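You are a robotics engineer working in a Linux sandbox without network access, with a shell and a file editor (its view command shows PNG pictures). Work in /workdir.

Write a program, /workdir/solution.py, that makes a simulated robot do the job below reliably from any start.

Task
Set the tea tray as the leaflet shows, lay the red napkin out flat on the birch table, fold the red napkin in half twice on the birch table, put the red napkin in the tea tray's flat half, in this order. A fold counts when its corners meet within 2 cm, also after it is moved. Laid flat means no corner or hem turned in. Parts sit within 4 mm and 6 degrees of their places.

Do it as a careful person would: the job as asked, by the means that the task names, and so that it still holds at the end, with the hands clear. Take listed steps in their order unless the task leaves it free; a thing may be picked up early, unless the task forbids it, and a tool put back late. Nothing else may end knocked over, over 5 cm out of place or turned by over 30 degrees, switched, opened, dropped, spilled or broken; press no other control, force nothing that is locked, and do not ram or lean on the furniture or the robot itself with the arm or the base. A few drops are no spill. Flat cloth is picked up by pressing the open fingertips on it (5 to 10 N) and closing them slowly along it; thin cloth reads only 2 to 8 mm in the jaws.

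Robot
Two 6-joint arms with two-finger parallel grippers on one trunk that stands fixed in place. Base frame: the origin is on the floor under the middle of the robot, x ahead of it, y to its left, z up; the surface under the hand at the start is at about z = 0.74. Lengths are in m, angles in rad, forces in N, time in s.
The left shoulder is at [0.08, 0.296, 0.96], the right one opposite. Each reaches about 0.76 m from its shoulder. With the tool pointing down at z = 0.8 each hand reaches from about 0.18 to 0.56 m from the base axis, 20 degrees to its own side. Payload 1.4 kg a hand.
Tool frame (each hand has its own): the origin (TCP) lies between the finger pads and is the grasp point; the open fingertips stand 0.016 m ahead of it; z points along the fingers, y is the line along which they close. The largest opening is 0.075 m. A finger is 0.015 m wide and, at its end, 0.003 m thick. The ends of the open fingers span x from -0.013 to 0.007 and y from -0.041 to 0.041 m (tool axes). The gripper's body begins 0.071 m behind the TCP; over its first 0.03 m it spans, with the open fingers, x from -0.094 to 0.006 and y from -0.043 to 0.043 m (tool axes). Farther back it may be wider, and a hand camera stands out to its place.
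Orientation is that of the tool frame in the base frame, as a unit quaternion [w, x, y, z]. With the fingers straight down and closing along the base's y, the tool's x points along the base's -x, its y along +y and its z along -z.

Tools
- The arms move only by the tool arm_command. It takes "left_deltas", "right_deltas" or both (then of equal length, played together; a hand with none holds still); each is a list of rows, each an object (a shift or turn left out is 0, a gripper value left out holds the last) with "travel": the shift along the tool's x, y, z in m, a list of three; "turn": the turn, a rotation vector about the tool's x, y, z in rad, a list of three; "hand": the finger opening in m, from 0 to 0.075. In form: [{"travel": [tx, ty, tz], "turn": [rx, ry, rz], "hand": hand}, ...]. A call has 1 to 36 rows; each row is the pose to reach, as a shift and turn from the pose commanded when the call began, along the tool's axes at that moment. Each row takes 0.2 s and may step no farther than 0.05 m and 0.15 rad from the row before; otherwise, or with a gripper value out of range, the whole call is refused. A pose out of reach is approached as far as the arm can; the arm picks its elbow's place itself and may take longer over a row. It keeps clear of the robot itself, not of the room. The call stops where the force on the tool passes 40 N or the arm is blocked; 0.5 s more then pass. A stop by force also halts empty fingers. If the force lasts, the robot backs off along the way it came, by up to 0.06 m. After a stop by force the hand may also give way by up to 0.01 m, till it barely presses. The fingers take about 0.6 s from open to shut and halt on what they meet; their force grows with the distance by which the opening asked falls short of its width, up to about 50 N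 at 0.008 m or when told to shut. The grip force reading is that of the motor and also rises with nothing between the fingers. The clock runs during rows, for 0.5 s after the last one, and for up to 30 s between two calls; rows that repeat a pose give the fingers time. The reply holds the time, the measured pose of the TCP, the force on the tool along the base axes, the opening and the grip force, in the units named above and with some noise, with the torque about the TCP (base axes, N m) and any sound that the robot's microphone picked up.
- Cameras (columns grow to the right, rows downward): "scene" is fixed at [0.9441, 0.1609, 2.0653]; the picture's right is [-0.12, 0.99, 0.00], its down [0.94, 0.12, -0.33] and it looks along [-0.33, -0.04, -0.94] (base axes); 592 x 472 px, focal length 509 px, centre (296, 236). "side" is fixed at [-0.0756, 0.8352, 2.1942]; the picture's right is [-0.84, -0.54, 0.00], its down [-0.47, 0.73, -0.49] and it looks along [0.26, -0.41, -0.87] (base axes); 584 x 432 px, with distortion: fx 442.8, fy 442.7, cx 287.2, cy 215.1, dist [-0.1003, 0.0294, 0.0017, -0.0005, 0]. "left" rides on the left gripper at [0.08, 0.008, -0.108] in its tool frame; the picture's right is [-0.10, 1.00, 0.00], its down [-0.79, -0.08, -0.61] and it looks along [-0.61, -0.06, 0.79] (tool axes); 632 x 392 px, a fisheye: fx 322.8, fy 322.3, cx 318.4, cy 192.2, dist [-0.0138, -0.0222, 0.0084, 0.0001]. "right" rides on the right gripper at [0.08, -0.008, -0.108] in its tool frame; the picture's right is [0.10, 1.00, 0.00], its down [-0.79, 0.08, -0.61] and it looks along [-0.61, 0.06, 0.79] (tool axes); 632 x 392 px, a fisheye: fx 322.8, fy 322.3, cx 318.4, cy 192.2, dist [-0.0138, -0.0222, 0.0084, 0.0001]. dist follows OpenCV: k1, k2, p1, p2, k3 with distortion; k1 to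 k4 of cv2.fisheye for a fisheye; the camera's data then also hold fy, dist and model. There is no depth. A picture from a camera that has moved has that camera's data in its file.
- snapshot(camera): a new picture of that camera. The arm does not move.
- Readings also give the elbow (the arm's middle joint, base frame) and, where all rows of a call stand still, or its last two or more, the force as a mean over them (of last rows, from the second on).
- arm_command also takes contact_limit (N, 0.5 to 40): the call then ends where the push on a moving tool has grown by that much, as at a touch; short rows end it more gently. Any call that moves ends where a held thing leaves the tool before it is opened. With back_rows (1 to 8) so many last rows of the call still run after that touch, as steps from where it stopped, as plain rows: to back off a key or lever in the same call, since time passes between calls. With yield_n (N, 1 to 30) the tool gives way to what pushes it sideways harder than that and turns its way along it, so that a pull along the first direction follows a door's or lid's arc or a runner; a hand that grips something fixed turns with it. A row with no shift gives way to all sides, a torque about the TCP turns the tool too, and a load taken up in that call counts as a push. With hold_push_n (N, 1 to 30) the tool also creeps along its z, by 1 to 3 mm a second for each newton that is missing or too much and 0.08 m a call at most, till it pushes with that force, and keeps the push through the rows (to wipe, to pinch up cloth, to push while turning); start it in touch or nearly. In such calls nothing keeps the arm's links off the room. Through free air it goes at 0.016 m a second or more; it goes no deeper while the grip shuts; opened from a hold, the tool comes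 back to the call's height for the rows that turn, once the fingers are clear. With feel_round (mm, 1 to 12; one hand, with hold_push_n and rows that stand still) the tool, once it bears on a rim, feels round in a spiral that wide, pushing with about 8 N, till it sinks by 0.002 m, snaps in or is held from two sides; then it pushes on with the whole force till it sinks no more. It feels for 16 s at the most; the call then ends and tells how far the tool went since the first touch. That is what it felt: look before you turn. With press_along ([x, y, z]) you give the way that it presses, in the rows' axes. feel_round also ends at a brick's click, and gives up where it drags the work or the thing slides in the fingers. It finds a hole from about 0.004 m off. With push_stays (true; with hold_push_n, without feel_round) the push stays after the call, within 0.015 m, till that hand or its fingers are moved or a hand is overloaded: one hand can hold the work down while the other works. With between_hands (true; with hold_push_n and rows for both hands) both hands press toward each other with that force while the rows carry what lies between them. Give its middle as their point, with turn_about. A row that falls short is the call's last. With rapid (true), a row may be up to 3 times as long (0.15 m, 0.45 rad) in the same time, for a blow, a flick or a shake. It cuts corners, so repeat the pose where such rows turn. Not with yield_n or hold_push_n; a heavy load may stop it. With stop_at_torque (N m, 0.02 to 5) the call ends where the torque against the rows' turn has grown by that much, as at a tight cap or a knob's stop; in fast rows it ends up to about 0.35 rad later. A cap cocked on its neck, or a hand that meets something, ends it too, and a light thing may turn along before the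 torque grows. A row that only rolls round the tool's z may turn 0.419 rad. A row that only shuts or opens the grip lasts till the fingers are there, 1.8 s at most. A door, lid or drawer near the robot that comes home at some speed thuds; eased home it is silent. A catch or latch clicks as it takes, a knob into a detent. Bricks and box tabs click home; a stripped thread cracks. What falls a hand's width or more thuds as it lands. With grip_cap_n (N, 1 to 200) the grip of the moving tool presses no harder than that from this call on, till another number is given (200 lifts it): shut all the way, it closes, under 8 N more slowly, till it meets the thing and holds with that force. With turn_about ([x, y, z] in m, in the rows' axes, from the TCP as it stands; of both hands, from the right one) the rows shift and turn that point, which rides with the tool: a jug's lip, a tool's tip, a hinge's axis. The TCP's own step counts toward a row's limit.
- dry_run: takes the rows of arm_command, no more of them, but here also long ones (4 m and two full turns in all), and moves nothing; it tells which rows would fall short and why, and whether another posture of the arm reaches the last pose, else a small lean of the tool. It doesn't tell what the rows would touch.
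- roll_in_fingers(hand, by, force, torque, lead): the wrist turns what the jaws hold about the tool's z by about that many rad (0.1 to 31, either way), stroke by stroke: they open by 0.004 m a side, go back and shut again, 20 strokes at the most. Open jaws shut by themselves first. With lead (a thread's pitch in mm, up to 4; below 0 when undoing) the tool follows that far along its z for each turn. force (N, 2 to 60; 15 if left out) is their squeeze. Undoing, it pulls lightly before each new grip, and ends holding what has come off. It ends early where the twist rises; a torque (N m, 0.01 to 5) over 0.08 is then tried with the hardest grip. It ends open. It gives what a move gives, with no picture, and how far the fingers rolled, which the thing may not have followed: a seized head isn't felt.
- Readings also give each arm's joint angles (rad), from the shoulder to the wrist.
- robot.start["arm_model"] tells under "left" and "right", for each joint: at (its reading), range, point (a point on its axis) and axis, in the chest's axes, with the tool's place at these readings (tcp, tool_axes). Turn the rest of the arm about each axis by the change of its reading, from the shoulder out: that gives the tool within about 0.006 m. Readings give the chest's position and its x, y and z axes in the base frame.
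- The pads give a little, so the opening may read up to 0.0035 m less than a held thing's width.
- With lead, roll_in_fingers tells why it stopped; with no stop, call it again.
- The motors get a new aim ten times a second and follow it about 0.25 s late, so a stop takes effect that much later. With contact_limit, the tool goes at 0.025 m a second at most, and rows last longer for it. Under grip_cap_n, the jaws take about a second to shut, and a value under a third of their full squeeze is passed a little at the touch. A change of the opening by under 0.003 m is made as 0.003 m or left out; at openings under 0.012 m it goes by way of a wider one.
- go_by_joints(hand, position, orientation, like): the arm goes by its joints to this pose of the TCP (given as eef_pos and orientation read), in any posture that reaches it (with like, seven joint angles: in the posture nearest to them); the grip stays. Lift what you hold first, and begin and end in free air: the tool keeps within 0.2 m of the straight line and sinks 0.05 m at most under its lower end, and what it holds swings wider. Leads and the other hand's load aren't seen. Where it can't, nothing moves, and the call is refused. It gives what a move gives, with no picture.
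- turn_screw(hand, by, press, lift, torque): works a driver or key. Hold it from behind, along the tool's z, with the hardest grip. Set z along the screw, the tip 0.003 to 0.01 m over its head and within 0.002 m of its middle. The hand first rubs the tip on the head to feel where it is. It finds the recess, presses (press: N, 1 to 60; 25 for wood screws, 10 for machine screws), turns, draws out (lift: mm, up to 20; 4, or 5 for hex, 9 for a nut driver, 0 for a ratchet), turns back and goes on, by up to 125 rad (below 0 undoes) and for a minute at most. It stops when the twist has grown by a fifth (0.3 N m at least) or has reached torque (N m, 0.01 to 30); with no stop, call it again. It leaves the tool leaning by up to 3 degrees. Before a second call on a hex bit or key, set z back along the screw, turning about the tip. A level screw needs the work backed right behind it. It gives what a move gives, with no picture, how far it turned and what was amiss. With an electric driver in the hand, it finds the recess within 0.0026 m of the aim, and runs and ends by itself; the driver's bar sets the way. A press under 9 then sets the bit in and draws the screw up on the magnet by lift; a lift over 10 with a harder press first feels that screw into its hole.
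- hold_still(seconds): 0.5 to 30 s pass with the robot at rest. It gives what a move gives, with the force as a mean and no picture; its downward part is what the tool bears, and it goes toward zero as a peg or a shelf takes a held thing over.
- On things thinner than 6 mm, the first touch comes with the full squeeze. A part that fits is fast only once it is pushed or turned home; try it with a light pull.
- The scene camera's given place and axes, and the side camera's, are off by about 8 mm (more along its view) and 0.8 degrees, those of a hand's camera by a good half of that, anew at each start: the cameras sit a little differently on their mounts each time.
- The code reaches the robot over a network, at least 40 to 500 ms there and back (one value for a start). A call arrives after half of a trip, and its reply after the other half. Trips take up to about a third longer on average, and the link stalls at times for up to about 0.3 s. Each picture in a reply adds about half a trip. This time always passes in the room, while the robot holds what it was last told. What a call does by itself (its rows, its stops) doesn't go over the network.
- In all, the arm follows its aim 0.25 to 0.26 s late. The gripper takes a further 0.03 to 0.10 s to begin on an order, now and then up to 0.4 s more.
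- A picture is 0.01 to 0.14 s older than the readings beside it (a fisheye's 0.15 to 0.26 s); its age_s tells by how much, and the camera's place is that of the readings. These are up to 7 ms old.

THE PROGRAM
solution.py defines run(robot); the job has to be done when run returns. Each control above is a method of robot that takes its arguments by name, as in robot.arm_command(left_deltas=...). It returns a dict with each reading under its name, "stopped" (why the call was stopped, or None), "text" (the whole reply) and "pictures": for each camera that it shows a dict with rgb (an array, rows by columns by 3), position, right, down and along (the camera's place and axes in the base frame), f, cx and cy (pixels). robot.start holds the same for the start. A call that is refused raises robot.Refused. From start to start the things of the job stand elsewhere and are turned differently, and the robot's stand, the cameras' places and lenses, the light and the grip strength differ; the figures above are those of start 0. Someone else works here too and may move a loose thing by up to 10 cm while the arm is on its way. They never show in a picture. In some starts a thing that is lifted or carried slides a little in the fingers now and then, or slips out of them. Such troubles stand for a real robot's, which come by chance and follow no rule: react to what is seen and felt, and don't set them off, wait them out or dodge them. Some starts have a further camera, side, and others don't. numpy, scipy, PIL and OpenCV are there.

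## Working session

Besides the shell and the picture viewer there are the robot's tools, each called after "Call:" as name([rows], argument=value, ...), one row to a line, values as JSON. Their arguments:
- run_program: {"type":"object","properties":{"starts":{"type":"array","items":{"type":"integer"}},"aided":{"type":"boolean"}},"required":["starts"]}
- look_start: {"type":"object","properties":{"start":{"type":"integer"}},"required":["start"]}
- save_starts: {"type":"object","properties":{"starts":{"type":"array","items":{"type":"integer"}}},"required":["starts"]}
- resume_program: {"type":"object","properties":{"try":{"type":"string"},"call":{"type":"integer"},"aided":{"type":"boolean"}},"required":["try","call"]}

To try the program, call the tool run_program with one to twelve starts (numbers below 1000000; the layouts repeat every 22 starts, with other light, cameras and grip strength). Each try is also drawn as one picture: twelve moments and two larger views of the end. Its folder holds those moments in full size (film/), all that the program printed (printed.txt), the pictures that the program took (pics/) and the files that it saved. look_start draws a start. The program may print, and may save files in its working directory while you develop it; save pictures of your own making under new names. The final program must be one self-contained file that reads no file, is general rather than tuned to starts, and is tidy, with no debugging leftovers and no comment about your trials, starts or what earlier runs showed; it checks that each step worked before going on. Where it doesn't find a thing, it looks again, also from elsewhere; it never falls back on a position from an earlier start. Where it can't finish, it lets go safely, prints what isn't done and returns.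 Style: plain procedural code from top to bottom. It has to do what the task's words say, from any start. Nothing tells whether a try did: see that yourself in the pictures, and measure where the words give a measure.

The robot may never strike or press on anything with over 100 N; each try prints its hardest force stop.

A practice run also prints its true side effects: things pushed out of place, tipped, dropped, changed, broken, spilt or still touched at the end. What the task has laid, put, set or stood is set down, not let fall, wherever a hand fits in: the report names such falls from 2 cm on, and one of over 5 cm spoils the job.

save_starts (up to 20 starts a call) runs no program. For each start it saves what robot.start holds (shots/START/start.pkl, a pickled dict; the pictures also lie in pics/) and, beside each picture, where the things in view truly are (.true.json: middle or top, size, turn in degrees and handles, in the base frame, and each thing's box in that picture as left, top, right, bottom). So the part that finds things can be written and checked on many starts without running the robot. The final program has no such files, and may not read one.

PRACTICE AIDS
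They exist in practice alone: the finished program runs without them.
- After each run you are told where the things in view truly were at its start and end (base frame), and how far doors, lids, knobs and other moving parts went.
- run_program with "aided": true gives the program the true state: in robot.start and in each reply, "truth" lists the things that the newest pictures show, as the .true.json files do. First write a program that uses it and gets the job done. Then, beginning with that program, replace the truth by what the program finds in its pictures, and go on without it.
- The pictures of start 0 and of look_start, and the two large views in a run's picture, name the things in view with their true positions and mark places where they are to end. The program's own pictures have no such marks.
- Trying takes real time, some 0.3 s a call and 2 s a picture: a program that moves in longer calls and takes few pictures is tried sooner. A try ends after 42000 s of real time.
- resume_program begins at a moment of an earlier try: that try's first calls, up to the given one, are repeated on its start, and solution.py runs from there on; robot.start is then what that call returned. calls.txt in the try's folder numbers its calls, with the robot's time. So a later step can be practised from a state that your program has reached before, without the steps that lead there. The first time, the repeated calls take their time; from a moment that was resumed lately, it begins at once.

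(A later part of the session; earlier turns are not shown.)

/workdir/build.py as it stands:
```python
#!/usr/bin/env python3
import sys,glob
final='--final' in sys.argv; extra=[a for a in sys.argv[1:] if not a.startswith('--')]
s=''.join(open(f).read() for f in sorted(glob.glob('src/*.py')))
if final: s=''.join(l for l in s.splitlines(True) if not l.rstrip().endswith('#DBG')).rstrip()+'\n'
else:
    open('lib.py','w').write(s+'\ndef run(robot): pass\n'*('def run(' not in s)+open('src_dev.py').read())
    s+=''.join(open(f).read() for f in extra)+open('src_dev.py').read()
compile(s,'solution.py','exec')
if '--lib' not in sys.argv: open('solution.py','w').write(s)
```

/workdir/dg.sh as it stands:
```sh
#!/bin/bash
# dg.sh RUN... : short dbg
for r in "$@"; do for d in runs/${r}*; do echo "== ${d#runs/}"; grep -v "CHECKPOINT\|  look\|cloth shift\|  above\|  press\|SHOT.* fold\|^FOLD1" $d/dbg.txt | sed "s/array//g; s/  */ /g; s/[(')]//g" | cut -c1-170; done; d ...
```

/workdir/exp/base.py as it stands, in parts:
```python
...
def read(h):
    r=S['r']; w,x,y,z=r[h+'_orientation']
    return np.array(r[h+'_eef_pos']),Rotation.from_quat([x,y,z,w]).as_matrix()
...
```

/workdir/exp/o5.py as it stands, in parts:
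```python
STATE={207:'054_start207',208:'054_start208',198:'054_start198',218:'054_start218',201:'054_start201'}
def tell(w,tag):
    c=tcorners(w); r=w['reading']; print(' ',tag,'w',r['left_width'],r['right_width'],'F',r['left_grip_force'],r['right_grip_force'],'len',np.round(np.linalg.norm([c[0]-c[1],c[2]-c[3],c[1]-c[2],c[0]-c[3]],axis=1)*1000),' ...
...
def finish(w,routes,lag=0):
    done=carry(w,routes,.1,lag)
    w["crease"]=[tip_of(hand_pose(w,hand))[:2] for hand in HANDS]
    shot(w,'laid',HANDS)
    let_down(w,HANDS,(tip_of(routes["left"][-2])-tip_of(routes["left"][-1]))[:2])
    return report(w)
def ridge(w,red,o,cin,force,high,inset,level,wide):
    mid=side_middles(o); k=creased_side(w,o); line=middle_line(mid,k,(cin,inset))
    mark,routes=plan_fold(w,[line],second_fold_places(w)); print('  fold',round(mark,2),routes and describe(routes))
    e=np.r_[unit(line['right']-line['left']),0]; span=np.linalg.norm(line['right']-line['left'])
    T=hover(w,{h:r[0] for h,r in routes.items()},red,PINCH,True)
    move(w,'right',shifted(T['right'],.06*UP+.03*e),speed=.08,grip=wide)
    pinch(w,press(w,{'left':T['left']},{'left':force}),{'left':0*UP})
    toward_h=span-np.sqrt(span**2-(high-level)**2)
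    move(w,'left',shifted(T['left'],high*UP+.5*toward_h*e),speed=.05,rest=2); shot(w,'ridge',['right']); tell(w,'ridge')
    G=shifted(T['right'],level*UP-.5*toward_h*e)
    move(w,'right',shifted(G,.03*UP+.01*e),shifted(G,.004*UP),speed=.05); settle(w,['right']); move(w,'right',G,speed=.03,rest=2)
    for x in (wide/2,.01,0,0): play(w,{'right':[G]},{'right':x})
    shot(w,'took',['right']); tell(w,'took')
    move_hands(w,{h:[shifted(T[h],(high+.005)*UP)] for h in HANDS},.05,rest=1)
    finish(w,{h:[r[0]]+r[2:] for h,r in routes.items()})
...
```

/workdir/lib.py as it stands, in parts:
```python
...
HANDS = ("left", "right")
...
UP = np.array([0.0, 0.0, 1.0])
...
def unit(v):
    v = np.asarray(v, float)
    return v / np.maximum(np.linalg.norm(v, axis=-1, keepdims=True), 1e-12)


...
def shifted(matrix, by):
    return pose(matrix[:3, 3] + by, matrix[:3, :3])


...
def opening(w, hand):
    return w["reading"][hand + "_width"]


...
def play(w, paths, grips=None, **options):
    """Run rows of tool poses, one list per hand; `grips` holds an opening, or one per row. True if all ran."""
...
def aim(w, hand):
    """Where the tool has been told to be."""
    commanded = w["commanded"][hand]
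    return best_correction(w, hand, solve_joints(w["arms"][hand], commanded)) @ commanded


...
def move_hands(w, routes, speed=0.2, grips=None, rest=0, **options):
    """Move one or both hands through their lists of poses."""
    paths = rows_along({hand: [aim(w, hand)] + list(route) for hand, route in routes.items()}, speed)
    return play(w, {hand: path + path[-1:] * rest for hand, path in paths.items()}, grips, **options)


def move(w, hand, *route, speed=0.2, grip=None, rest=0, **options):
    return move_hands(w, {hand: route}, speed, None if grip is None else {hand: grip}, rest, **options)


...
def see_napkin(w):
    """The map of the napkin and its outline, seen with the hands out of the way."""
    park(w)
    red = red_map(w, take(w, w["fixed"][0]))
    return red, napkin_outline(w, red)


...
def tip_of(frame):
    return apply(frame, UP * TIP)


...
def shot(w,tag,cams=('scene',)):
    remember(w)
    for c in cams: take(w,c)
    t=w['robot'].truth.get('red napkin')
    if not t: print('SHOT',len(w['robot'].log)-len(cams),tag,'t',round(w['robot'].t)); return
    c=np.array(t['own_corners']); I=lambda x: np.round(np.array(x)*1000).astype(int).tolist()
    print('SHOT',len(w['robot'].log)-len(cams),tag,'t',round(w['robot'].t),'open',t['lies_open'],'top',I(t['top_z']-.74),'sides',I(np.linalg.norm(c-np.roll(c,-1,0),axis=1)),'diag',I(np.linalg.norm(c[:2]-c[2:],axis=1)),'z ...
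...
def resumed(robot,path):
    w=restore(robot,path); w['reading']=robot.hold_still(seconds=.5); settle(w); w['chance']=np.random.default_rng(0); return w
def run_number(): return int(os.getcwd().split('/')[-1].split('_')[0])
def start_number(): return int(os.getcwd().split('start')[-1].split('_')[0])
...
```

View /workdir/v/a.png

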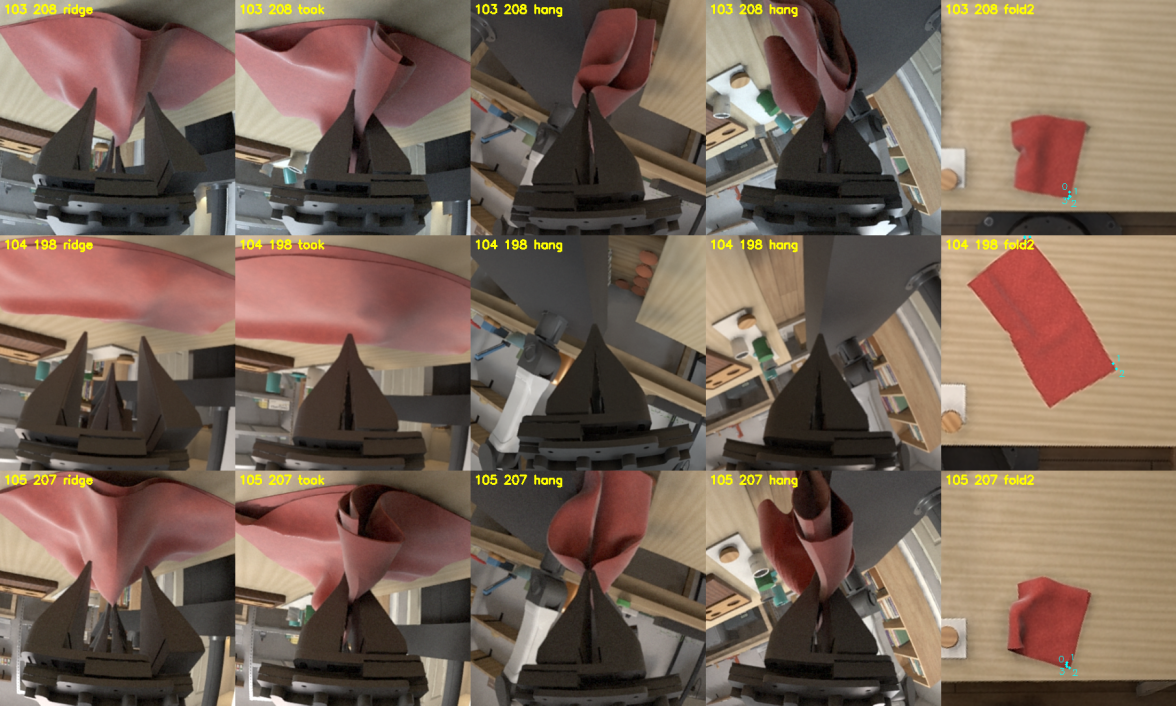

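```bash
cd /workdir
cat cl.py | head -30; for d in runs/054*; do echo "== $d"; grep "^FLAT\|SHOT.* \(hang\|laid\|flat\) \|taut\|  hem" $d/dbg.txt | head -14 | awk '{printf "%s\n",substr($0,1,110)}' | grep -v "  hem" | sed 's/SHOT //; s/sides.*z \[/z[/' | tr '\n' '|' | sed 's/FLAT \(\[[^]]*\] [0-9.]*\)[^|]*|/\1|/g' | cut -c1-700; echo; done
```

```text
# condensed cloth log: cl.py RUN [starts]
import sys,glob,re
for d in sorted(glob.glob(f'runs/{sys.argv[1]}_start*')):
    if len(sys.argv)>2 and d.split('start')[-1] not in sys.argv[2].split(','): continue
    out=[]; op=''
    for l in open(d+'/dbg.txt'):
        if l.startswith('SHOT') and ' open ' in l: op=l.split()[6]
        if l.startswith('FLAT'): out.append((re.findall(r"'(\w+)'",l) or ['-'])[0][:3]+op[-3:].replace('1.0','*'))
        elif l.startswith(('RESULT','FAILED','PARTS FAILED','Trace')): out.append(l.strip())
        elif l.startswith(('FOLD','TRAY')): out.append('\n     '+re.sub(r'\.(?=[ \]])','',' '.join(l.split())))
        elif l.startswith(('  fold','  to tray')): out.append(re.sub(r"['{} ]",'',l.strip()))
    print(d[5:],' '.join(out))
== runs/054_start198
34 flat t 69 open 0.35 top 54 z[25, 1, 10, 1] w [751, 751]|[] 0.321|50 flat t 103 open 0.61 top 46 z[10, 1, 1, 1] w [751, 751]|['spread'] 0.593|68 flat t 144 open 0.91 top 23 z[1, 7, 1, 1] w [747, 751]|['comb'] 0.93|91 flat t 203 open 0.94 top 22 z[1, 17, 1, 1] w [751, 747]|['miss'] 0.933|110 flat t 250 open 0.97 top 8 z[1, 7, 1, 1] w [747, 751]|['comb'] 0.99|  taut 1 [301. 282. 278.]|135 hang t 300 open 0.13 top 199 z[75, 51, 43, 56] w [22, 22]|

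== runs/054_start199
34 flat t 65 open 0.36 top 49 z[21, 1, 21, 1] w [751, 751]|[] 0.345|50 flat t 97 open 0.47 top 47 z[1, 1, 17, 1] w [751, 742]|['spread'] 0.469|80 flat t 159 open 0.6 top 39 z[1, 1, -77, 1] w [748, 751]|['comb'] 0.6|94 flat t 185 open 0.72 top 30 z[1, 1, 1, 1] w [748, 751]|['draw'] 0.725|110 flat t 216 open 0.7 top 33 z[1, 1, 1, 1] w [748, 751]|['draw'] 0.704|  taut 2 [278. 255. 239.]|

== runs/054_start201
34 flat t 62 open 0.35 top 56 z[25, 1, 1, 1] w [750, 750]|[] 0.333|50 flat t 92 open 0.81 top 41 z[1, 10, -14, 1] w [750, 748]|['spread'] 0.818|69 flat t 129 open 0.88 top 39 z[1, 6, 1, 1] w [748, 750]|['comb'] 0.89|92 flat t 178 open 0.92 top 33 z[1, 6, 1, 1] w [750, 750]|['miss'] 0.924|111 flat t 217 open 0.98 top 7 z[1, 6, 1, 1] w [750, 743]|['comb'] 0.984|

== runs/054_start203
34 flat t 64 open 0.38 top 54 z[7, 0, 1, 1] w [749, 749]|[] 0.355|50 flat t 95 open 0.53 top 47 z[1, 1, 1, 1] w [749, 744]|['spread'] 0.508|68 flat t 130 open 0.6 top 45 z[1, 1, 1, 1] w [749, 749]|['comb'] 0.588|  taut 4 [302. 285. 233.]|91 hang t 168 open 0.12 top 300 z[58, 62, 252, 240] w [19, 19|94 laid t 173 open 0.75 top 41 z[1, 2, -5, 1] w [19, 19]|102 flat t 185 open 0.79 top 7 z[1, 2, -98, 1] w [749, 749]|

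== runs/054_start204
34 flat t 74 open 0.32 top 55 z[14, 1, 26, 1] w [750, 750]|[] 0.308|50 flat t 111 open 0.61 top 47 z[2, 1, -8, 1] w [750, 750]|['spread'] 0.614|69 flat t 161 open 0.73 top 36 z[17, 1, 1, 1] w [750, 747]|['comb'] 0.742|  taut 3 [276. 258. 229.]|93 hang t 220 open 0.18 top 309 z[309, 166, 88, 274] w [22, 2|96 laid t 226 open 0.45 top 64 z[54, 12, 1, 38] w [22, 28]|104 flat t 239 open 0.35 top -691 z[-739, -730, -736, -739] w |

== runs/054_start205
34 flat t 64 open 0.32 top 54 z[9, 1, 38, 1] w [751, 751]|[] 0.286|50 flat t 95 open 0.6 top 47 z[8, 1, -83, 0] w [751, 745]|['spread'] 0.579|67 flat t 128 open 0.73 top 42 z[1, 1, -25, 1] w [751, 751]|['comb'] 0.736|83 flat t 157 open 0.72 top 37 z[1, 1, 1, 1] w [751, 751]|['draw'] 0.716|86 flat t 158 open 0.72 top 37 z[1, 1, 1, 1] w [751, 751]|['miss'] 0.715|103 flat t 193 open 0.82 top 20 z[1, 2, 1, 1] w [751, 751]|

== runs/054_start206
34 flat t 72 open 0.34 top 61 z[19, 0, 1, 1] w [749, 749]|[] 0.326|50 flat t 107 open 0.67 top 46 z[1, 1, -1, 1] w [749, 749]|['spread'] 0.689|68 flat t 148 open 0.65 top 39 z[1, 0, 1, 1] w [746, 749]|['comb'] 0.658|  taut 4 [305. 287. 233.]|91 hang t 197 open 0.13 top 308 z[49, 59, 297, 253] w [20, 17|94 laid t 203 open 0.82 top 42 z[1, 4, 31, -2] w [20, 17]|102 flat t 217 open 0.78 top 7 z[1, 4, -73, -80] w [746, 749]|

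== runs/054_start207
34 flat t 61 open 0.36 top 55 z[24, 1, 1, 1] w [750, 750]|[] 0.341|50 flat t 90 open 0.74 top 41 z[1, 1, 1, 1] w [750, 750]|['spread'] 0.744|69 flat t 129 open 0.9 top 29 z[1, 6, 1, 1] w [744, 747]|['comb'] 0.918|  taut 5 [327. 309. 240.]|92 hang t 165 open 0.09 top 305 z[55, 39, 278, 251] w [15, 19|95 laid t 170 open 0.8 top 36 z[1, 6, 33, -13] w [15, 19]|103 flat t 180 open 0.74 top 8 z[1, 6, -96, -79] w [750, 744]|

== runs/054_start208
34 flat t 62 open 0.37 top 53 z[17, 1, 1, 1] w [749, 749]|[] 0.345|49 flat t 92 open 0.57 top 39 z[2, 1, -111, 1] w [749, 749]|['spread'] 0.544|68 flat t 130 open 0.76 top 29 z[1, 1, -69, 4] w [749, 749]|['comb'] 0.739|84 flat t 158 open 0.85 top 28 z[1, 1, 1, 10] w [749, 749]|['draw'] 0.845|  taut 4 [312. 295. 240.]|107 hang t 200 open 0.11 top 305 z[57, 42, 289, 242] w [19, 1|110 laid t 205 open 0.81 top 44 z[1, 2, 35, -6] w [19, 19]|118 flat t 216 open 0.74 top 8 z[1, 1, -96, -85] w [749, 749]|

== runs/054_start211
34 flat t 64 open 0.37 top 55 z[12, 1, 21, 1] w [749, 749]|[] 0.36|50 flat t 95 open 0.71 top 43 z[1, 1, -16, 3] w [749, 745]|['spread'] 0.725|69 flat t 132 open 0.84 top 31 z[9, 6, 1, 6] w [749, 749]|['comb'] 0.853|  taut 4 [312. 296. 240.]|91 hang t 171 open 0.12 top 308 z[54, 57, 285, 244] w [23, 23|94 laid t 176 open 0.77 top 41 z[1, 6, 19, 1] w [23, 23]|102 flat t 188 open 0.78 top 7 z[1, 6, -72, 4] w [749, 749]|

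== runs/054_start217
34 flat t 63 open 0.35 top 61 z[10, 0, 27, 1] w [750, 750]|[] 0.324|49 flat t 93 open 0.44 top 46 z[1, 1, 21, 1] w [750, 749]|['spread'] 0.439|79 flat t 148 open 0.69 top 30 z[1, 17, -70, 1] w [750, 750]|['comb'] 0.688|93 flat t 174 open 0.77 top 30 z[1, 17, 1, 1] w [750, 750]|['draw'] 0.778|  taut 4 [310. 294. 240.]|115 hang t 210 open 0.11 top 312 z[60, 56, 246, 250] w [17, 2|118 laid t 215 open 0.74 top 43 z[1, 6, 1, 1] w [17, 21]|126 flat t 226 open 0.8 top 17 z[1, 6, 1, 4] w [750, 744]|

== runs/054_start218
34 flat t 62 open 0.35 top 58 z[13, 1, 3, 1] w [751, 751]|[] 0.322|50 flat t 91 open 0.59 top 48 z[1, 5, -68, 1] w [751, 751]|['spread'] 0.58|69 flat t 130 open 0.84 top 36 z[32, 1, -15, 1] w [751, 744]|['comb'] 0.843|84 flat t 154 open 0.85 top 36 z[32, 1, 1, 1] w [751, 744]|['draw'] 0.85|  taut 3 [297. 280. 240.]|106 hang t 196 open 0.11 top 309 z[57, 63, 291, 238] w [19, 1|
```

```bash
cd /workdir && python3 cl.py 054 | grep start | cut -c1-260; python3 t55.py 054_start203,054_start206,054_start211,054_start217 flat 9 .42; python3 -c "
from PIL import Image; print(Image.open('v/a.png').size)"
```

```text
054_start198 -.35 spr.61 com.91 mis.94 com.97 RESULT True fold1.12l:[(-90,0),(-150,40)],r:[(90,10),(65,30)] 
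054_start199 -.36 spr.47 com0.6 dra.72 dra0.7 lay.61 dra.92 dra.92 lay.32 dra.32 dra.32 dra.32 dra.32 dra.32 dra.32 dra.32 dra.32 dra.32 dra.32 dra.32 RESULT False
054_start201 -.35 spr.81 com.88 mis.92 com.98 RESULT True fold0.67l:[(-86,10),(-148,42)],r:[(-266,10),(-20,31)] 
054_start203 -.38 spr.53 com0.6 lay.79 dra.96 dra.97 pus.94 dra.97 pus.86 dra.72 dra.97 dra.99 RESULT True fold-infNone FAILED fold1 fold-infNone FAILED fold1 fold-infNone FAILED fold1 
054_start204 -.32 spr.61 com.73 lay.35 dra.35 dra.35 dra.35 dra.35 dra.35 dra.35 dra.35 dra.35 dra.35 dra.35 dra.35 dra.35 dra.35 dra.35 dra.35 dra.35 RESULT False
054_start205 -.32 spr0.6 com.73 dra.72 mis.72 com.82 lay.66 dra.89 dra.95 pus.91 dra* RESULT True fold-infNone FAILED fold1 fold-infNone FAILED fold1 fold-infNone FAILED fold1 
054_start206 -.34 spr.67 com.65 lay.78 dra.99 RESULT True fold0.81l:[(-91,30),(-132,39)],r:[(89,10),(48,39)] FAILED fold1 fold0.81l:[(-91,30),(-132,39)],r:[(89,10),(48,39)] FAILED fold1 fold0.81l:[(-91,30),(-132,39)],r:[(89,10),(48,39)] FAILED fold1 
054_start207 -.36 spr.74 com0.9 lay.74 dra* RESULT True fold1.05l:[(-87,10),(-132,44)],r:[(-267,10),(12,38)] 
054_start208 -.37 spr.57 com.76 dra.85 lay.74 dra.99 RESULT True fold1.22l:[(-80,10),(-132,39)],r:[(-260,10),(48,39)] 
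054_start211 -.37 spr.71 com.84 lay.78 dra.98 str.98 dra.99 pus.86 dra.99 RESULT True fold1.13l:[(-90,20),(-147,35)],r:[(90,10),(33,38)] 
054_start217 -.35 spr.44 com.69 dra.77 lay0.8 dra.85 lay.61 dra.87 dra.88 mis.81 com.76 lay.68 dra.87 mis.87 com.64 lay.28 dra.28 dra.28 dra.28 dra.28 RESULT False
054_start218 -.35 spr.59 com.84 dra.85 lay.71 dra.99 dra.98 RESULT True fold1.0l:[(-89,20),(-135,40)],r:[(-269,10),(27,38)] 
(1368, 1064)
```

View /workdir/v/a.png

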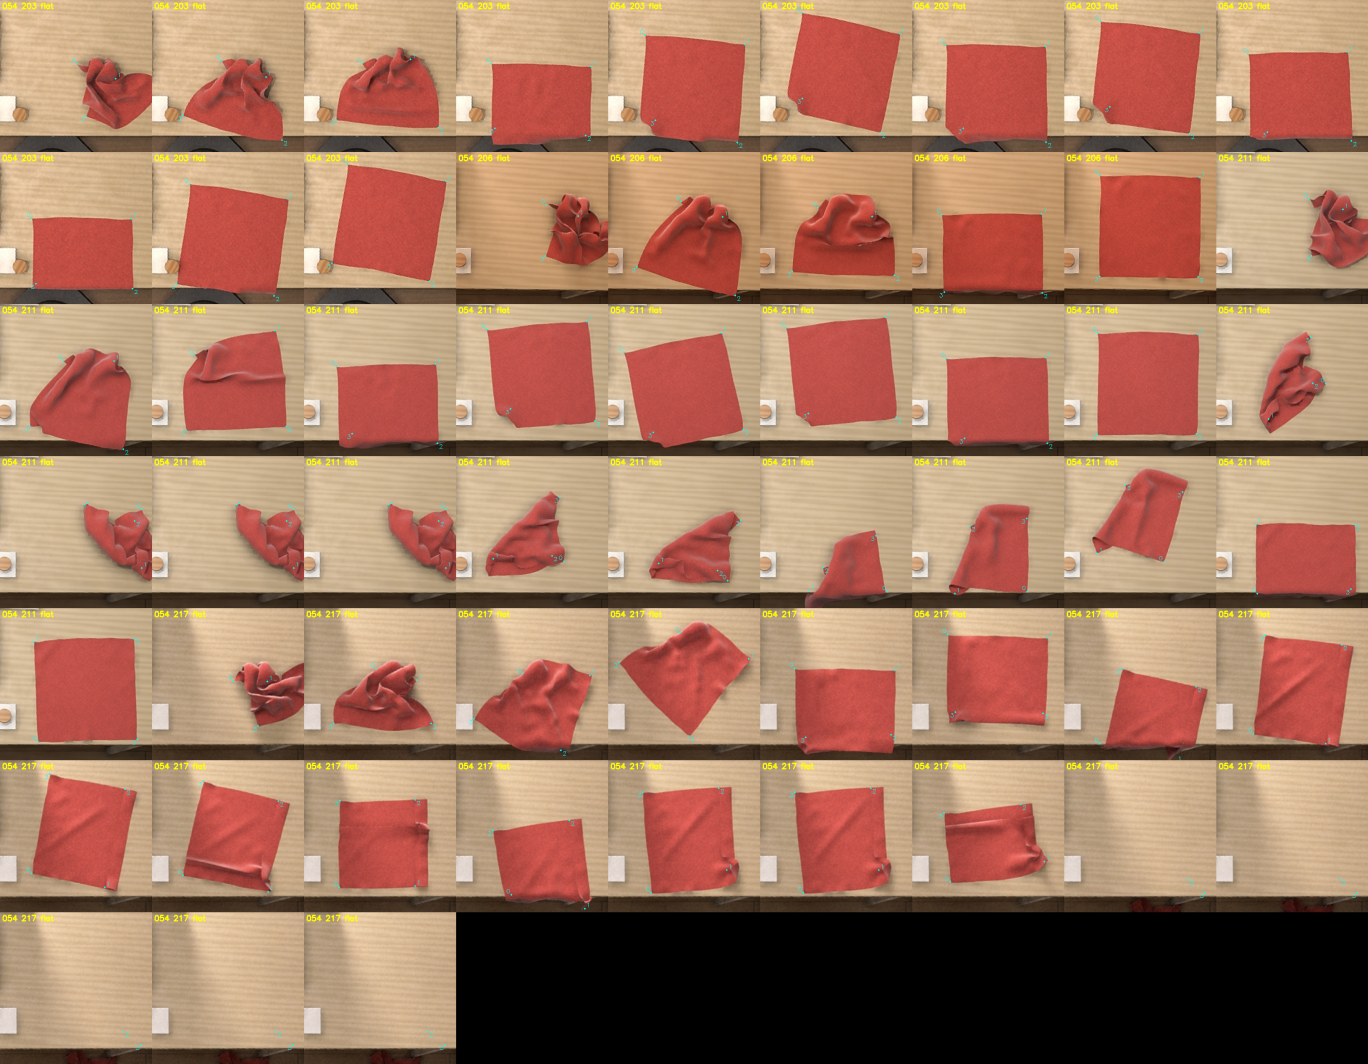

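```bash
cd /workdir && cat t33.py; grep -n "true_world" -A22 t23.py | head -50; grep -A6 "  fold 0.81" runs/054_start206/dbg.txt | head -12 | cut -c1-200
```

```text
from t32 import *
import time,lib
def uv(w,p): return tuple(int(x) for x in np.round(table_coords(w,p[:2])*100))
def tilt(R): return {h[0]:tuple(int(x) for x in np.round(np.arcsin(r[-1][:2,2])/DEG)) for h,r in R.items()}
def mids(mid,ang,hv): return mid+turned(np.array([(1,0),(0,1),(-1,0),(0,-1)])*hv,ang)
for s in map(int,sys.argv[1:]):
    w,T=ready(s); tb=w['places']['table']; t=[time.time()]
    print(s,tb[:2],end=' ')
    for ang in (-8,8,0):
        c=mids(table_spot(w,.185,MIDDLE),ang*DEG,(SIDE/2,SIDE/2))
        m,R=plan_fold(w,[middle_line(c,k,(.018,.018)) for k in range(4)],first_fold_places(w)); print(round(m,2),end=' ')
    print(R and describe(R))
    if not R: continue
    e=np.array([apply(R[h][-1],UP*TIP)[:2] for h in HANDS]); c=bearing(e[0]-e[1])-np.pi/2; mid=e.mean(0)+(SIDE/4-BITE)*toward(c)
    m,R=plan_fold(w,[crease_spots(mid,c+np.pi/2,SIDE/4-.009)],second_fold_places(w)); t.append(time.time())
    print('   across',round(c/DEG),uv(w,mid),'fold2',round(m,2),R and describe(R),R and tilt(R),R and [uv(w,R[h][-1][:3,3]) for h in HANDS])
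    if not R: continue
    e=np.array([apply(R[h][-1],UP*TIP)[:2] for h in HANDS]); c=bearing(e[0]-e[1])-np.pi/2; spot=e.mean(0)+.015*toward(c); out='   tray'
    for steps in ([(0.06, 0, 0.03), (0.5, 0.1, 0.035), (1, 0.2, 0.035), (1, 0.08, 0.03), (1, 0.02, 0.02), (1, 0, 0)],lifted_to(0.22) + [(1, 0.22, HANG - 0.01), (1, 0.12, 0.06), (1, 0.02, 0.02), (1, 0, 0)]):
        m,R=plan_carry(w,{'left':spot},{'left':c+np.pi},tray_places(w,c+np.pi,steps),(30,3,1),TRAY_FLOOR+.01); out+=f' {m:.2f} {R and describe(R)} {R and tilt(R)}'
    print(out,round(time.time()-t[0],1))
3:def true_world(s):
4-    st=pickle.load(open(f'shots/{s}/start.pkl','rb'))
5-    class R: start=st; log=[]
6-    w=make_world(R); T={}
7-    for f in sorted(glob.glob(f'shots/{s}/pics/*.true.json')):
8-        d=json.load(open(f))
9-        for t in (d if isinstance(d,list) else d['things']): T.setdefault(t['name'],t)
10-    tb=np.array(T['birch table']['top'][:2])
11-    w['places']={'table':np.r_[tb,0],'board':np.r_[tb+(-.315,.17),0],'tray':np.r_[T['wooden tea tray']['centre'][:2],(T['wooden tea tray']['yaw']+90+90)%180*DEG-np.pi/2]}
12-    for n in PARTS:
13-        if n in T:
14-            c=np.array(T[n]['centre']); F=resting_poses(w,n,c[:2]+grid((.02,.001),(.02,.001)))
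15-            e=np.linalg.norm(at_each(F,np.array([UP*height(n)/2]))[:,0]-c,axis=1)+.001*np.abs(np.arccos(F[:,2,2])/DEG-T[n]['tilt'])
16-            w['parts'][n]=F[e.argmin()]
17-    return w,T
18-if __name__=='__main__':
19-  for s in map(int,sys.argv[1:]):
20:    w,T=true_world(s); out=[]
21-    for n in PARTS:
22-        if n in w['parts']:
23-            r,o=quiet(plan_move,w,'left',n); m=' '.join(o.split('[')[1].split(']')[0].split())
24-            out.append(f"{m:>10}/{r[0]/DEG:2.0f}/{r[1]/DEG:4.0f}/t{T[n]['tilt']:<2}")
25-        else: out.append(' '*17)
26-        w['parts'][n]=goal_of(w,n)[0]; w['set'].append(n)
27-    print(f'{s:2}',np.round(w['places']['table'][:2],2),round(w['places']['tray'][2]/DEG),*out)
  fold 0.81 {'l': [(-91, 30), (-132, 39)], 'r': [(89, 10), (48, 39)]}
  look 124 [  0.     0.     0.69 147.  ] [ 4.6  1.   1.2  6.1  7.3 -1.5  0.   0.   0.   0.   0. ]
  cloth shift left [-0. -2.] 0.99 0.81
FAILED fold1
  fold 0.81 {'l': [(-91, 30), (-132, 39)], 'r': [(89, 10), (48, 39)]}
  look 130 [  0.    0.    0.7 145. ] [ 3.3  1.9  2.2  5.2  5.  -0.1  0.   0.   0.   0.   0. ]
  cloth shift left [-0. -2.] 0.99 0.81
FAILED fold1
  fold 0.81 {'l': [(-91, 30), (-132, 39)], 'r': [(89, 10), (48, 39)]}
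  look 136 [  0.     0.     0.69 146.  ] [3.7 2.  2.4 5.3 5.6 0.6 0.  0.  0.  0.  0. ]
  cloth shift left [-0. -2.] 0.99 0.78
FAILED fold1
```

```bash
cd /workdir && sed -n 184,246p src/d_parts.py; sed -n 315,350p src/d_parts.py; sed -n 428,447p src/d_parts.py; sed -n 560,590p src/d_parts.py
```

```text
def move_tray(w, place):
    """Note a new place of the tray, and of the parts that are set in it."""
    motion = on_table(place) @ inverse(on_table(w["places"]["tray"]))
    w["parts"].update({name: motion @ w["parts"][name] for name in w["set"]})
    w["places"]["tray"] = place


def fit_room(w, view, start, marks):
    """Fit to a picture a hand camera's own motion (6), the tray's (3) and that of the part set last (2).

    `marks` are further outlines that lie on the table.
    """
    hand, tray = view["name"], on_table(w["places"]["tray"])
    tip = inverse(w["mounts"][hand] @ small_motion(w["errors"][hand][15:]))

    def model_for(names):
        def model(x):
            camera, places = view["pose"] @ small_motion(x[:6]), dict(w["places"], tray=w["places"]["tray"] + x[6:9])
            frames = dict(w["parts"])
            frames.update({name: shifted(frames[name], np.r_[x[9:], 0]) for name in w["set"][-1:]})
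            frames.update({name: on_table(places["tray"]) @ inverse(tray) @ frames[name] for name in w["set"]})
            outlines = [part_outline(name, frames[name], camera[:3, 3]) for name in w["set"]] if "tray" in names else marks
            if hand in w["held"]:
                frames[w["held"][hand][0]] = camera @ tip @ w["held"][hand][1]
            drums = [(frame, radius + 0.002 * (name not in w["set"]), foot, top)
                     for name, frame in frames.items() for radius, foot, top in PARTS[name]["drums"]]
            drums += [drum for name, drum in zip(RECESSES, insert_drums(places["tray"])) if name in w["set"]]
            return camera, np.vstack([room_outline(places, camera, names)] + outlines), drums
        return view, range(11), model

    sigma = np.r_[[0.003] * 3, [0.008] * 3, 0.001, 0.001, 0.005, 0.0005, 0.0005]
    x, _, found = fit(np.r_[start[:3, 3], rotvec(start[:3, :3]), np.zeros(5)], sigma,
                      [model_for(["tray"]), model_for(["table", "board"])], (12, 9, 7, 5, 3, 2, 2), np.zeros(11))
    return x, found


def look(w, hand, *marks):
    """A picture of a hand's camera; the furniture in it corrects the hand's pose and the tray's place."""
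    remember(w)  #DBG
    view = take(w, hand)
    starts = [np.eye(4), inverse(view["pose"]) @ w["local"][hand] @ view["pose"]]
    x, found = max((fit_room(w, view, start, list(marks)) for start in starts), key=lambda result: agreement(result[1])[1])
    if found[0][0].sum() > 80 and agreement(found[:1])[0] < 0.4:
        place, share = search_tray(view, w["places"]["tray"])
        print("  tray moved?", place, w["places"]["tray"], share)  #DBG
        if share > 0.5:
            move_tray(w, place)
            x, found = fit_room(w, view, starts[0], list(marks))
    print("  look", len(w["robot"].log) - 1, np.round([agreement([one]) for one in found], 2).ravel(), np.round(x * 1000, 1))  #DBG
    if agreement(found)[0] > 0.35:
        w["local"][hand] = view["pose"] @ small_motion(x[:6]) @ inverse(view["pose"])
        move_tray(w, w["places"]["tray"] + x[6:9])
        w["parts"].update({name: shifted(w["parts"][name], np.r_[x[9:], 0]) for name in w["set"][-1:]})
    return dict(view, pose=w["local"][hand] @ view["pose"])


def search_tray(view, around):
    """Look for a tray that has been moved; also tells how well the place found fits."""
    place = search_furniture(view, "tray", around, ((0.11, 0.005), (0.11, 0.005), (20 * DEG, 2 * DEG)), 4.0)
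    place = search_furniture(view, "tray", place, ((0.006, 0.0015), (0.006, 0.0015), (2 * DEG, 0.5 * DEG)), 1.5)
    return fit_furniture(view, "tray", place)




def hand_points(width):
    """Points on the fingers, the gripper's body, its camera and the wrist, in the tool frame."""
    camera = box_corners((0.074, 0.102), (-0.023, 0.023), (-0.104, -0.132))
    stalk = box_corners((0.0, 0.08), (-0.012, 0.012), (-0.11, -0.13))
    wrist = box_corners((-0.08, -0.005), (-0.035, 0.035), (-0.1, -0.2))
    shares = np.linspace(0, 0.5, 3)[:, None, None, None]
    points = np.vstack([(solid[:, None] * shares + solid[None] * (1 - shares)).reshape(-1, 3)
                        for solid in hand_solids(width) + [camera, stalk, wrist]])
    return np.unique(points.round(4), axis=0)


HAND_POINTS = np.vstack([box_corners((0.102,), (-0.023, 0.023), (-0.104, -0.132)), (0.05, 0, -0.12),
                         box_corners((-0.094, 0.008), (-0.05, 0.05), (-0.062, -0.1)),
                         box_corners((0,), (-0.035, 0.035), (0, -0.03))])


def clearance(w, points, but=()):
    """How far a set of points, or each of many sets, keeps from the table and from what stands on it."""
    tray, board = (apply(inverse(on_table(w["places"][name])), points) for name in ("tray", "board"))
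    gaps = [tray[..., 2],
            np.maximum(np.max(np.abs(board[..., :2]) - BOARD, -1), board[..., 2] - BOARD_TOP),
            np.maximum(np.max(np.abs(tray[..., :2]) - TRAY, -1), tray[..., 2] - TRAY_RIM)]
    for name, frame in w["parts"].items():
        if name not in but:
            x, y, z = np.moveaxis(apply(inverse(frame), points), -1, 0)
            gaps.append(np.maximum(np.hypot(x, y) - widest(name)[0], z - height(name)))
    return np.min(gaps, (0, -1))


def plate_clearance(points):
    x, _, z = np.moveaxis(points, -1, 0)
    return np.max([x - PLATE[0], PLATE[1] - z, z - PLATE[2]], 0).min(-1) - 0.005



# ---------------------------------------------------------------- setting the tray

def high_route(w, hand, target, level=TRAVEL_Z):
    """Poses that lead up over all that stands on the table, across by the joints, and down to a pose."""
    arm, corners = w["arms"][hand], [shifted(end, UP * max(0, level - end[2, 3])) for end in (aim(w, hand), target)]
    for index, corner in enumerate(corners):
        drawn_back = [corner @ pose((0, 0, -back)) for back in np.arange(0, 0.1, 0.01)]
        corners[index] = max(drawn_back, key=lambda end: min(0.05, joint_room(w, hand, end)))
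    first, last = (np.clip(solve_joints(arm, as_read(w, hand, end)), *(arm["range"] + (0.08, -0.08)).T) for end in corners)
    across = [best_correction(w, hand, q) @ forward(arm, q)[0] for q in np.linspace(first, last, 7)]
    return [shifted(step, UP * max(0, level - 0.02 - step[2, 3])) for step in across] + [target]


def travel(w, hand, target, **options):
    """Go to a pose by the high route, and come to rest. True if the hand has got there."""
    done = any(move(w, hand, *high_route(w, hand, target), **options) for _ in range(3))
    come_to_rest(w)
    return done

    return False


def survey(w):
    """Look over the board and the tray, and find the loose parts anew."""
    park(w, ["left"])
    views, targets = [take(w, w["fixed"][0])], calibration_poses(w)["left"]
    for target in targets[:3] + targets[4:6]:
        travel(w, "left", target)
        views.append(look(w, "left"))
    find_parts(w, views)


def set_tray(w, views):
    """Set the parts in the leaflet's order."""
    find_parts(w, views)
    for name in PARTS:
        for _ in range(6):
            print("==", name, w["reading"]["t"])  #DBG
            if name not in w["parts"]:
                survey(w)
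            if name not in w["parts"]:
                continue
            if not pick(w, "left", name):
                del w["parts"][name]
            elif place(w, "left"):
                w["set"].append(name)
                print("  SET", truth(w, name))  #DBG
                break
        else:
            raise RuntimeError("the " + name + " could not be set in its place")
```

```bash
cd /workdir && sed -i 's/a={103:.*}\[run_number()\]/a={106:(.011,9,.065,.062,.028,.03),107:(.011,9,.065,.052,.02,.03),108:(.011,9,.07,.062,.03,.03)}[run_number()]/' exp/o5.py && ./build.py exp/f1.py exp/o5.py
```

```text
(no output)
```

Call:
resume_program(try="054_start208", call=170, aided=true)

```text
start 208: the program ran to its end; ended at 397 s after 55 calls; force stops 0; side effects: none; picture: runs/106_start208/film.png
truly, at the start (base frame, m): wooden tea tray middle [0.51, 0.38, 0.751], turned -90.0 degrees; tea cup middle [0.261, 0.623, 0.781], turned 161.0 degrees; mint tea tin middle [0.265, 0.33, 0.776], turned 120.0 degrees; sugar pot middle [0.368, 0.233, 0.767], turned -83.0 degrees; tea infuser middle [0.371, 0.626, 0.772], turned -72.0 degrees; cup lid middle [0.267, 0.42, 0.761], turned 122.0 degrees; sugar pot lid middle [0.294, 0.174, 0.757], turned -114.0 degrees; red napkin middle [0.37, -0.21, 0.757], its own corners [[0.397, -0.118, 0.757], [0.402, -0.218, 0.741], [0.412, -0.364, 0.741], [0.248, -0.178, 0.741]], 37% lying open; birch table top [0.63, 0.22, 0.74], turned -90.0 degrees; tea tray's flat half top [0.51, 0.304, 0.745], turned -90.0 degrees; drying board middle [0.315, 0.39, 0.744], turned -90.0 degrees
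truly, at the end (base frame, m): wooden tea tray middle [0.51, 0.38, 0.751], turned -90.0 degrees; tea cup middle [0.261, 0.623, 0.781], turned 161.0 degrees; mint tea tin middle [0.265, 0.33, 0.776], turned 120.0 degrees; sugar pot middle [0.368, 0.233, 0.767], turned -83.0 degrees; tea infuser middle [0.371, 0.626, 0.772], turned -72.0 degrees; cup lid middle [0.267, 0.42, 0.761], turned 122.0 degrees; sugar pot lid middle [0.294, 0.174, 0.757], turned -114.0 degrees; red napkin middle [0.332, -0.034, 0.751], its own corners [[0.247, -0.067, 0.741], [0.238, -0.043, 0.743], [0.237, -0.035, 0.741], [0.241, -0.054, 0.741]], 21% lying open; birch table top [0.63, 0.22, 0.74], turned -90.0 degrees; tea tray's flat half top [0.51, 0.304, 0.745], turned -90.0 degrees; moisture meter middle [0.25, -0.567, 0.91], turned 90.0 degrees; copper watering jug middle [0.038, -0.631, 0.962], turned -70.0 degrees; drying board middle [0.315, 0.39, 0.744], turned -90.0 degrees; seedling tray middle [0.52, -0.61, 0.934], turned 90.0 degrees
```

Call:
resume_program(try="054_start198", call=145, aided=true)

```text
start 198: the program ran to its end; ended at 427 s after 59 calls; force stops 0; side effects: none; picture: runs/107_start198/film.png
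truly, at the start (base frame, m): wooden tea tray middle [0.516, 0.351, 0.751], turned -86.0 degrees; tea cup middle [0.338, 0.543, 0.784], turned 59.0 degrees; mint tea tin middle [0.294, 0.283, 0.778], turned -112.0 degrees; sugar pot middle [0.341, 0.213, 0.77], turned 107.0 degrees; tea infuser middle [0.315, 0.46, 0.775], turned -90.0 degrees; cup lid middle [0.315, 0.37, 0.763], turned -90.0 degrees; sugar pot lid middle [0.285, 0.121, 0.757], turned -139.0 degrees; red napkin middle [0.42, -0.223, 0.756], its own corners [[0.445, -0.117, 0.765], [0.452, -0.228, 0.741], [0.47, -0.364, 0.75], [0.321, -0.165, 0.741]], 35% lying open; birch table top [0.63, 0.17, 0.74], turned -90.0 degrees; tea tray's flat half top [0.522, 0.274, 0.745], turned -86.0 degrees; drying board middle [0.315, 0.34, 0.744], turned -90.0 degrees
truly, at the end (base frame, m): wooden tea tray middle [0.516, 0.351, 0.751], turned -86.0 degrees; tea cup middle [0.338, 0.543, 0.784], turned 59.0 degrees; mint tea tin middle [0.294, 0.283, 0.778], turned -112.0 degrees; sugar pot middle [0.341, 0.213, 0.77], turned 107.0 degrees; tea infuser middle [0.315, 0.46, 0.775], turned -90.0 degrees; cup lid middle [0.315, 0.37, 0.763], turned -90.0 degrees; sugar pot lid middle [0.285, 0.121, 0.757], turned -139.0 degrees; red napkin middle [0.331, -0.052, 0.751], its own corners [[0.256, -0.091, 0.741], [0.243, -0.073, 0.749], [0.239, -0.071, 0.741], [0.244, -0.085, 0.741]], 21% lying open; birch table top [0.63, 0.17, 0.74], turned -90.0 degrees; tea tray's flat half top [0.522, 0.274, 0.745], turned -86.0 degrees; moisture meter middle [0.25, -0.617, 0.91], turned 90.0 degrees; copper watering jug middle [0.038, -0.681, 0.962], turned -70.0 degrees; drying board middle [0.315, 0.34, 0.744], turned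 -90.0 degrees; seedling tray middle [0.52, -0.66, 0.934], turned 90.0 degrees; soaking bowl middle [-0.17, -0.63, 0.928], turned 90.0 degrees
```

Call:
resume_program(try="054_start207", call=155, aided=true)

```text
start 207: the program ran to its end; ended at 350 s after 56 calls; force stops 0; side effects: none; picture: runs/108_start207/film.png
truly, at the start (base frame, m): wooden tea tray middle [0.502, 0.376, 0.751], turned -91.0 degrees; tea cup middle [0.284, 0.558, 0.784], turned 169.0 degrees; mint tea tin middle [0.285, 0.292, 0.778], turned 147.0 degrees; sugar pot middle [0.276, 0.215, 0.77], turned 24.0 degrees; tea infuser middle [0.315, 0.46, 0.775], turned -90.0 degrees; cup lid middle [0.266, 0.382, 0.761], turned -172.0 degrees; sugar pot lid middle [0.315, 0.127, 0.757], turned -90.0 degrees; red napkin middle [0.469, -0.253, 0.758], its own corners [[0.477, -0.165, 0.764], [0.503, -0.249, 0.741], [0.531, -0.391, 0.741], [0.34, -0.208, 0.741]], 36% lying open; birch table top [0.63, 0.17, 0.74], turned -90.0 degrees; tea tray's flat half top [0.501, 0.3, 0.745], turned -91.0 degrees; drying board middle [0.315, 0.34, 0.744], turned -90.0 degrees
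truly, at the end (base frame, m): wooden tea tray middle [0.502, 0.376, 0.751], turned -91.0 degrees; tea cup middle [0.284, 0.558, 0.784], turned 169.0 degrees; mint tea tin middle [0.285, 0.292, 0.778], turned 147.0 degrees; sugar pot middle [0.276, 0.215, 0.77], turned 24.0 degrees; tea infuser middle [0.315, 0.46, 0.775], turned -90.0 degrees; cup lid middle [0.266, 0.382, 0.761], turned -172.0 degrees; sugar pot lid middle [0.315, 0.127, 0.757], turned -90.0 degrees; red napkin middle [0.331, -0.06, 0.752], its own corners [[0.253, -0.074, 0.741], [0.249, -0.098, 0.746], [0.241, -0.092, 0.741], [0.25, -0.067, 0.742]], 20% lying open; birch table top [0.63, 0.17, 0.74], turned -90.0 degrees; tea tray's flat half top [0.501, 0.3, 0.745], turned -91.0 degrees; moisture meter middle [0.25, -0.617, 0.91], turned 90.0 degrees; copper watering jug middle [0.038, -0.681, 0.962], turned -70.0 degrees; drying board middle [0.315, 0.34, 0.744], turned -90.0 degrees; seedling tray middle [0.52, -0.66, 0.934], turned 90.0 degrees; soaking bowl middle [-0.17, -0.63, 0.928], turned 90.0 degrees
```

```bash
cd /workdir && ./dg.sh 106 107 108 | grep -v "SHOT.*\(ridge\|took\)"; python3 t55.py 106,107,108 ridge,took,hang,fold2 5 .65
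```

```text
== 106_start208
0.011, 9, 0.065, 0.062, 0.028, 0.03
 fold 0.19 {l: [-58, 48, -90, 48], r: [-238, 30, 90, 48]}
 pinch {l: 0.0023, [ 2.6, -1.8, -1.3]}
 ridge w 0.0023 0.03 F 33.2 0.2 len [279. 281. 7. 6.] z [1. 3. 1. 1.]
 took w 0.0023 0.0038 F 33.7 21.6 len [239. 243. 7. 4.] z [1. 3. 1. 1.]
SHOT 43 hang t 379 open 0.09 top 209 sides [50, 15, 20, 24] diag [40, 28] z [37, 44, 34, 34] w [23, 38]
SHOT 46 laid t 384 open 0.17 top 47 sides [30, 7, 20, 16] diag [36, 14] z [1, 3, 1, 1] w [23, 30]
FOLD2 10:25 20:33 21:8 30:14 31:11 32:19 [154. 151. 162. 97.] 15 0.19
 at [[20, 0], [2, 18], [-2, 25], [9, 9]]
== 107_start198
0.011, 9, 0.065, 0.052, 0.02, 0.03
 fold 0.4 {l: [-53, 40, -90, 41], r: [-233, 30, 90, 48]}
 pinch {l: 0.0022, [-1.1, -0.5, -1.9]}
 ridge w 0.0022 0.03 F 36.2 0.1 len [285. 293. 14. 9.] z [2. 8. 1. 1.]
 took w 0.0022 0.0033 F 36.1 16.9 len [236. 243. 10. 5.] z [2. 8. 1. 1.]
SHOT 43 hang t 396 open 0.09 top 209 sides [52, 27, 28, 11] diag [31, 51] z [42, 53, 38, 41] w [22, 33]
SHOT 46 laid t 402 open 0.17 top 54 sides [29, 8, 19, 12] diag [29, 20] z [1, 12, 4, 1] w [22, 30]
 !! 53 412.7 ["left hand out of reach, approached as far as the arm can: row 5 row 5: the arm cant take that pose from this posture; short by 0.013 m and 0.035 rad"]
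 !! 55 419.2 ["left hand out of reach, approached as far as the arm can: row 1 row 1: the arm cant take that pose from this posture; short by 0.006 m and 0.0 rad"]
FOLD2 10:23 20:26 21:9 30:13 31:14 32:14 [155. 140. 144. 110.] 10 0.191
 at [[20, -2], [1, 9], [-3, 10], [7, -1]]
== 108_start207
0.011, 9, 0.07, 0.062, 0.03, 0.03
 fold 0.25 {l: [-65, 48, -90, 48], r: [-245, 30, 90, 48]}
 pinch {l: 0.0022, [-0.2, -0.4, -1.7]}
 ridge w 0.0022 0.0298 F 37.9 0.1 len [274. 281. 10. 3.] z [1. 7. 1. 1.]
 took w 0.0022 0.0031 F 36.8 32.3 len [231. 239. 11. 2.] z [1. 7. 1. 1.]
SHOT 44 hang t 332 open 0.1 top 210 sides [19, 19, 5, 10] diag [10, 23] z [41, 53, 40, 39] w [22, 31]
SHOT 47 laid t 337 open 0.17 top 61 sides [18, 13, 22, 9] diag [16, 25] z [1, 7, 1, 3] w [22, 31]
FOLD2 10:24 20:21 21:11 30:7 31:31 32:26 [158. 147. 171. 99.] 20 0.193
 at [[5, 23], [8, -1], [-1, 3], [0, 29]]
```

View /workdir/v/a.png

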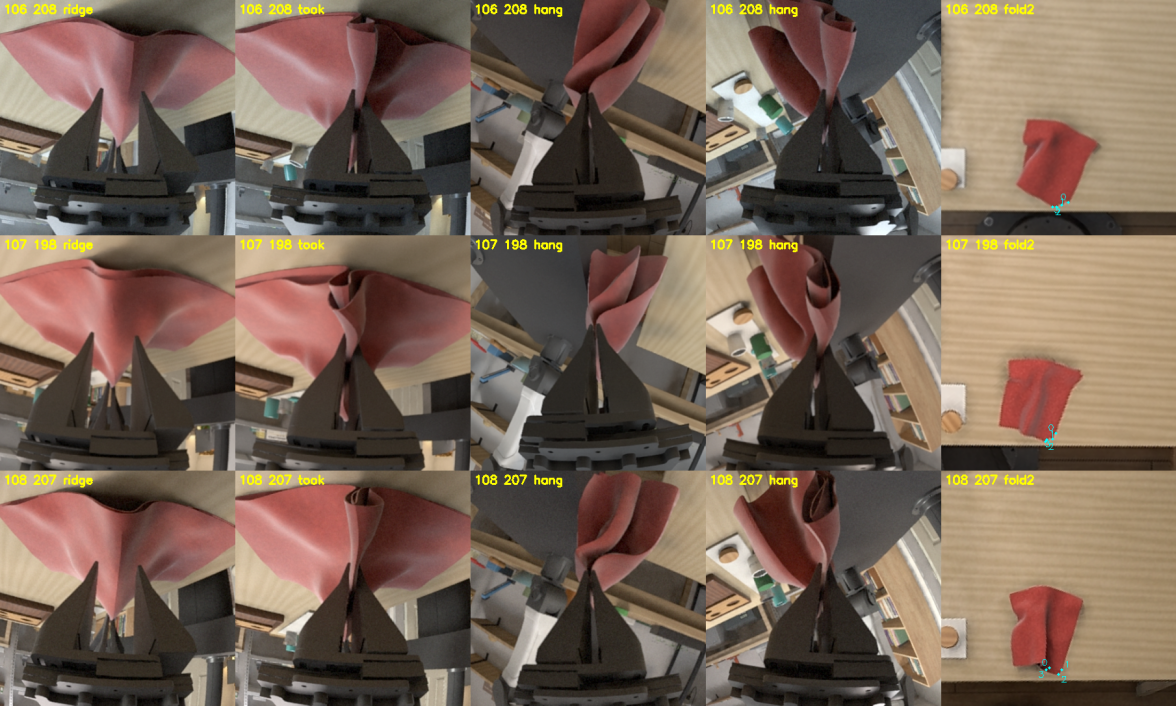

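```bash
cd /workdir
python3 - <<'E'
s=open('exp/o5.py').read()
a=s.index("    for x in (wide/2"); 
s=s[:a]+'''    for x in (wide/2,.01,0,0): play(w,{'right':[G]},{'right':x},**({'grip_cap_n':3} if how=='slide' else {}))
    shot(w,'ridge',['right']); tell(w,'first')
    if how=='slide':
        P={h:shifted(T[h],.05*UP) for h in HANDS}; P['right']=shifted(P['right'],-.003*e)
        move_hands(w,{h:[P[h]] for h in HANDS},.04,rest=1); shot(w,'took',['right']); tell(w,'level')
        for s in (.33,.67,1,1.1): move(w,'right',shifted(P['right'],s*out*e),speed=.02,rest=1); print('   slid',np.round(np.linalg.norm([globals()['span'](w,aim),globals()['span'](w,hand_pose)],axis=1)*1000),opening(w,'right'),w['reading']['right_grip_force'])
        play(w,{'right':[aim(w,'right')]*3},{'right':0},grip_cap_n=200)
    else:
        move(w,'right',shifted(G,how*UP),speed=.03,rest=1)
        play(w,{'right':[aim(w,'right')]*2},{'right':.035}); shot(w,'took',['right']); tell(w,'opened')
        G=shifted(T['right'],(out-.004)*e+.01*UP); move(w,'right',G,speed=.04,rest=2)
        for x in (.018,.01,0,0): play(w,{'right':[G]},{'right':x})
    shot(w,'took',['right']); tell(w,'took')
    routes['right']=[shifted(b,out*unit((tip_of(b)-tip_of(a))*(1,1,0))) for a,b in zip(routes['left'],routes['right'])]
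    move_hands(w,{h:[shifted(routes[h][0],(high+.005)*UP)] for h in HANDS},.05,rest=1)
    finish(w,{h:[r[0]]+r[2:] for h,r in routes.items()})
def run(robot):
    w=resumed(robot,'/workdir/runs/%s/w_fold1.pkl'%STATE[start_number()])
    red,o=see_napkin(w)
    a={109:(.011,9,.065,.058,.022,.03,'slide',.042),110:(.011,9,.065,.058,.024,.03,.008,.042),111:(.011,9,.065,.058,.022,.03,'slide',.042)}[run_number()]; print(a)
    ridge(w,red,o,*a)
'''
s=s.replace("level,wide):","level,wide,how,out):")
open('exp/o6.py','w').write(s)
E
./build.py exp/f1.py exp/o6.py
```

```text
(no output)
```

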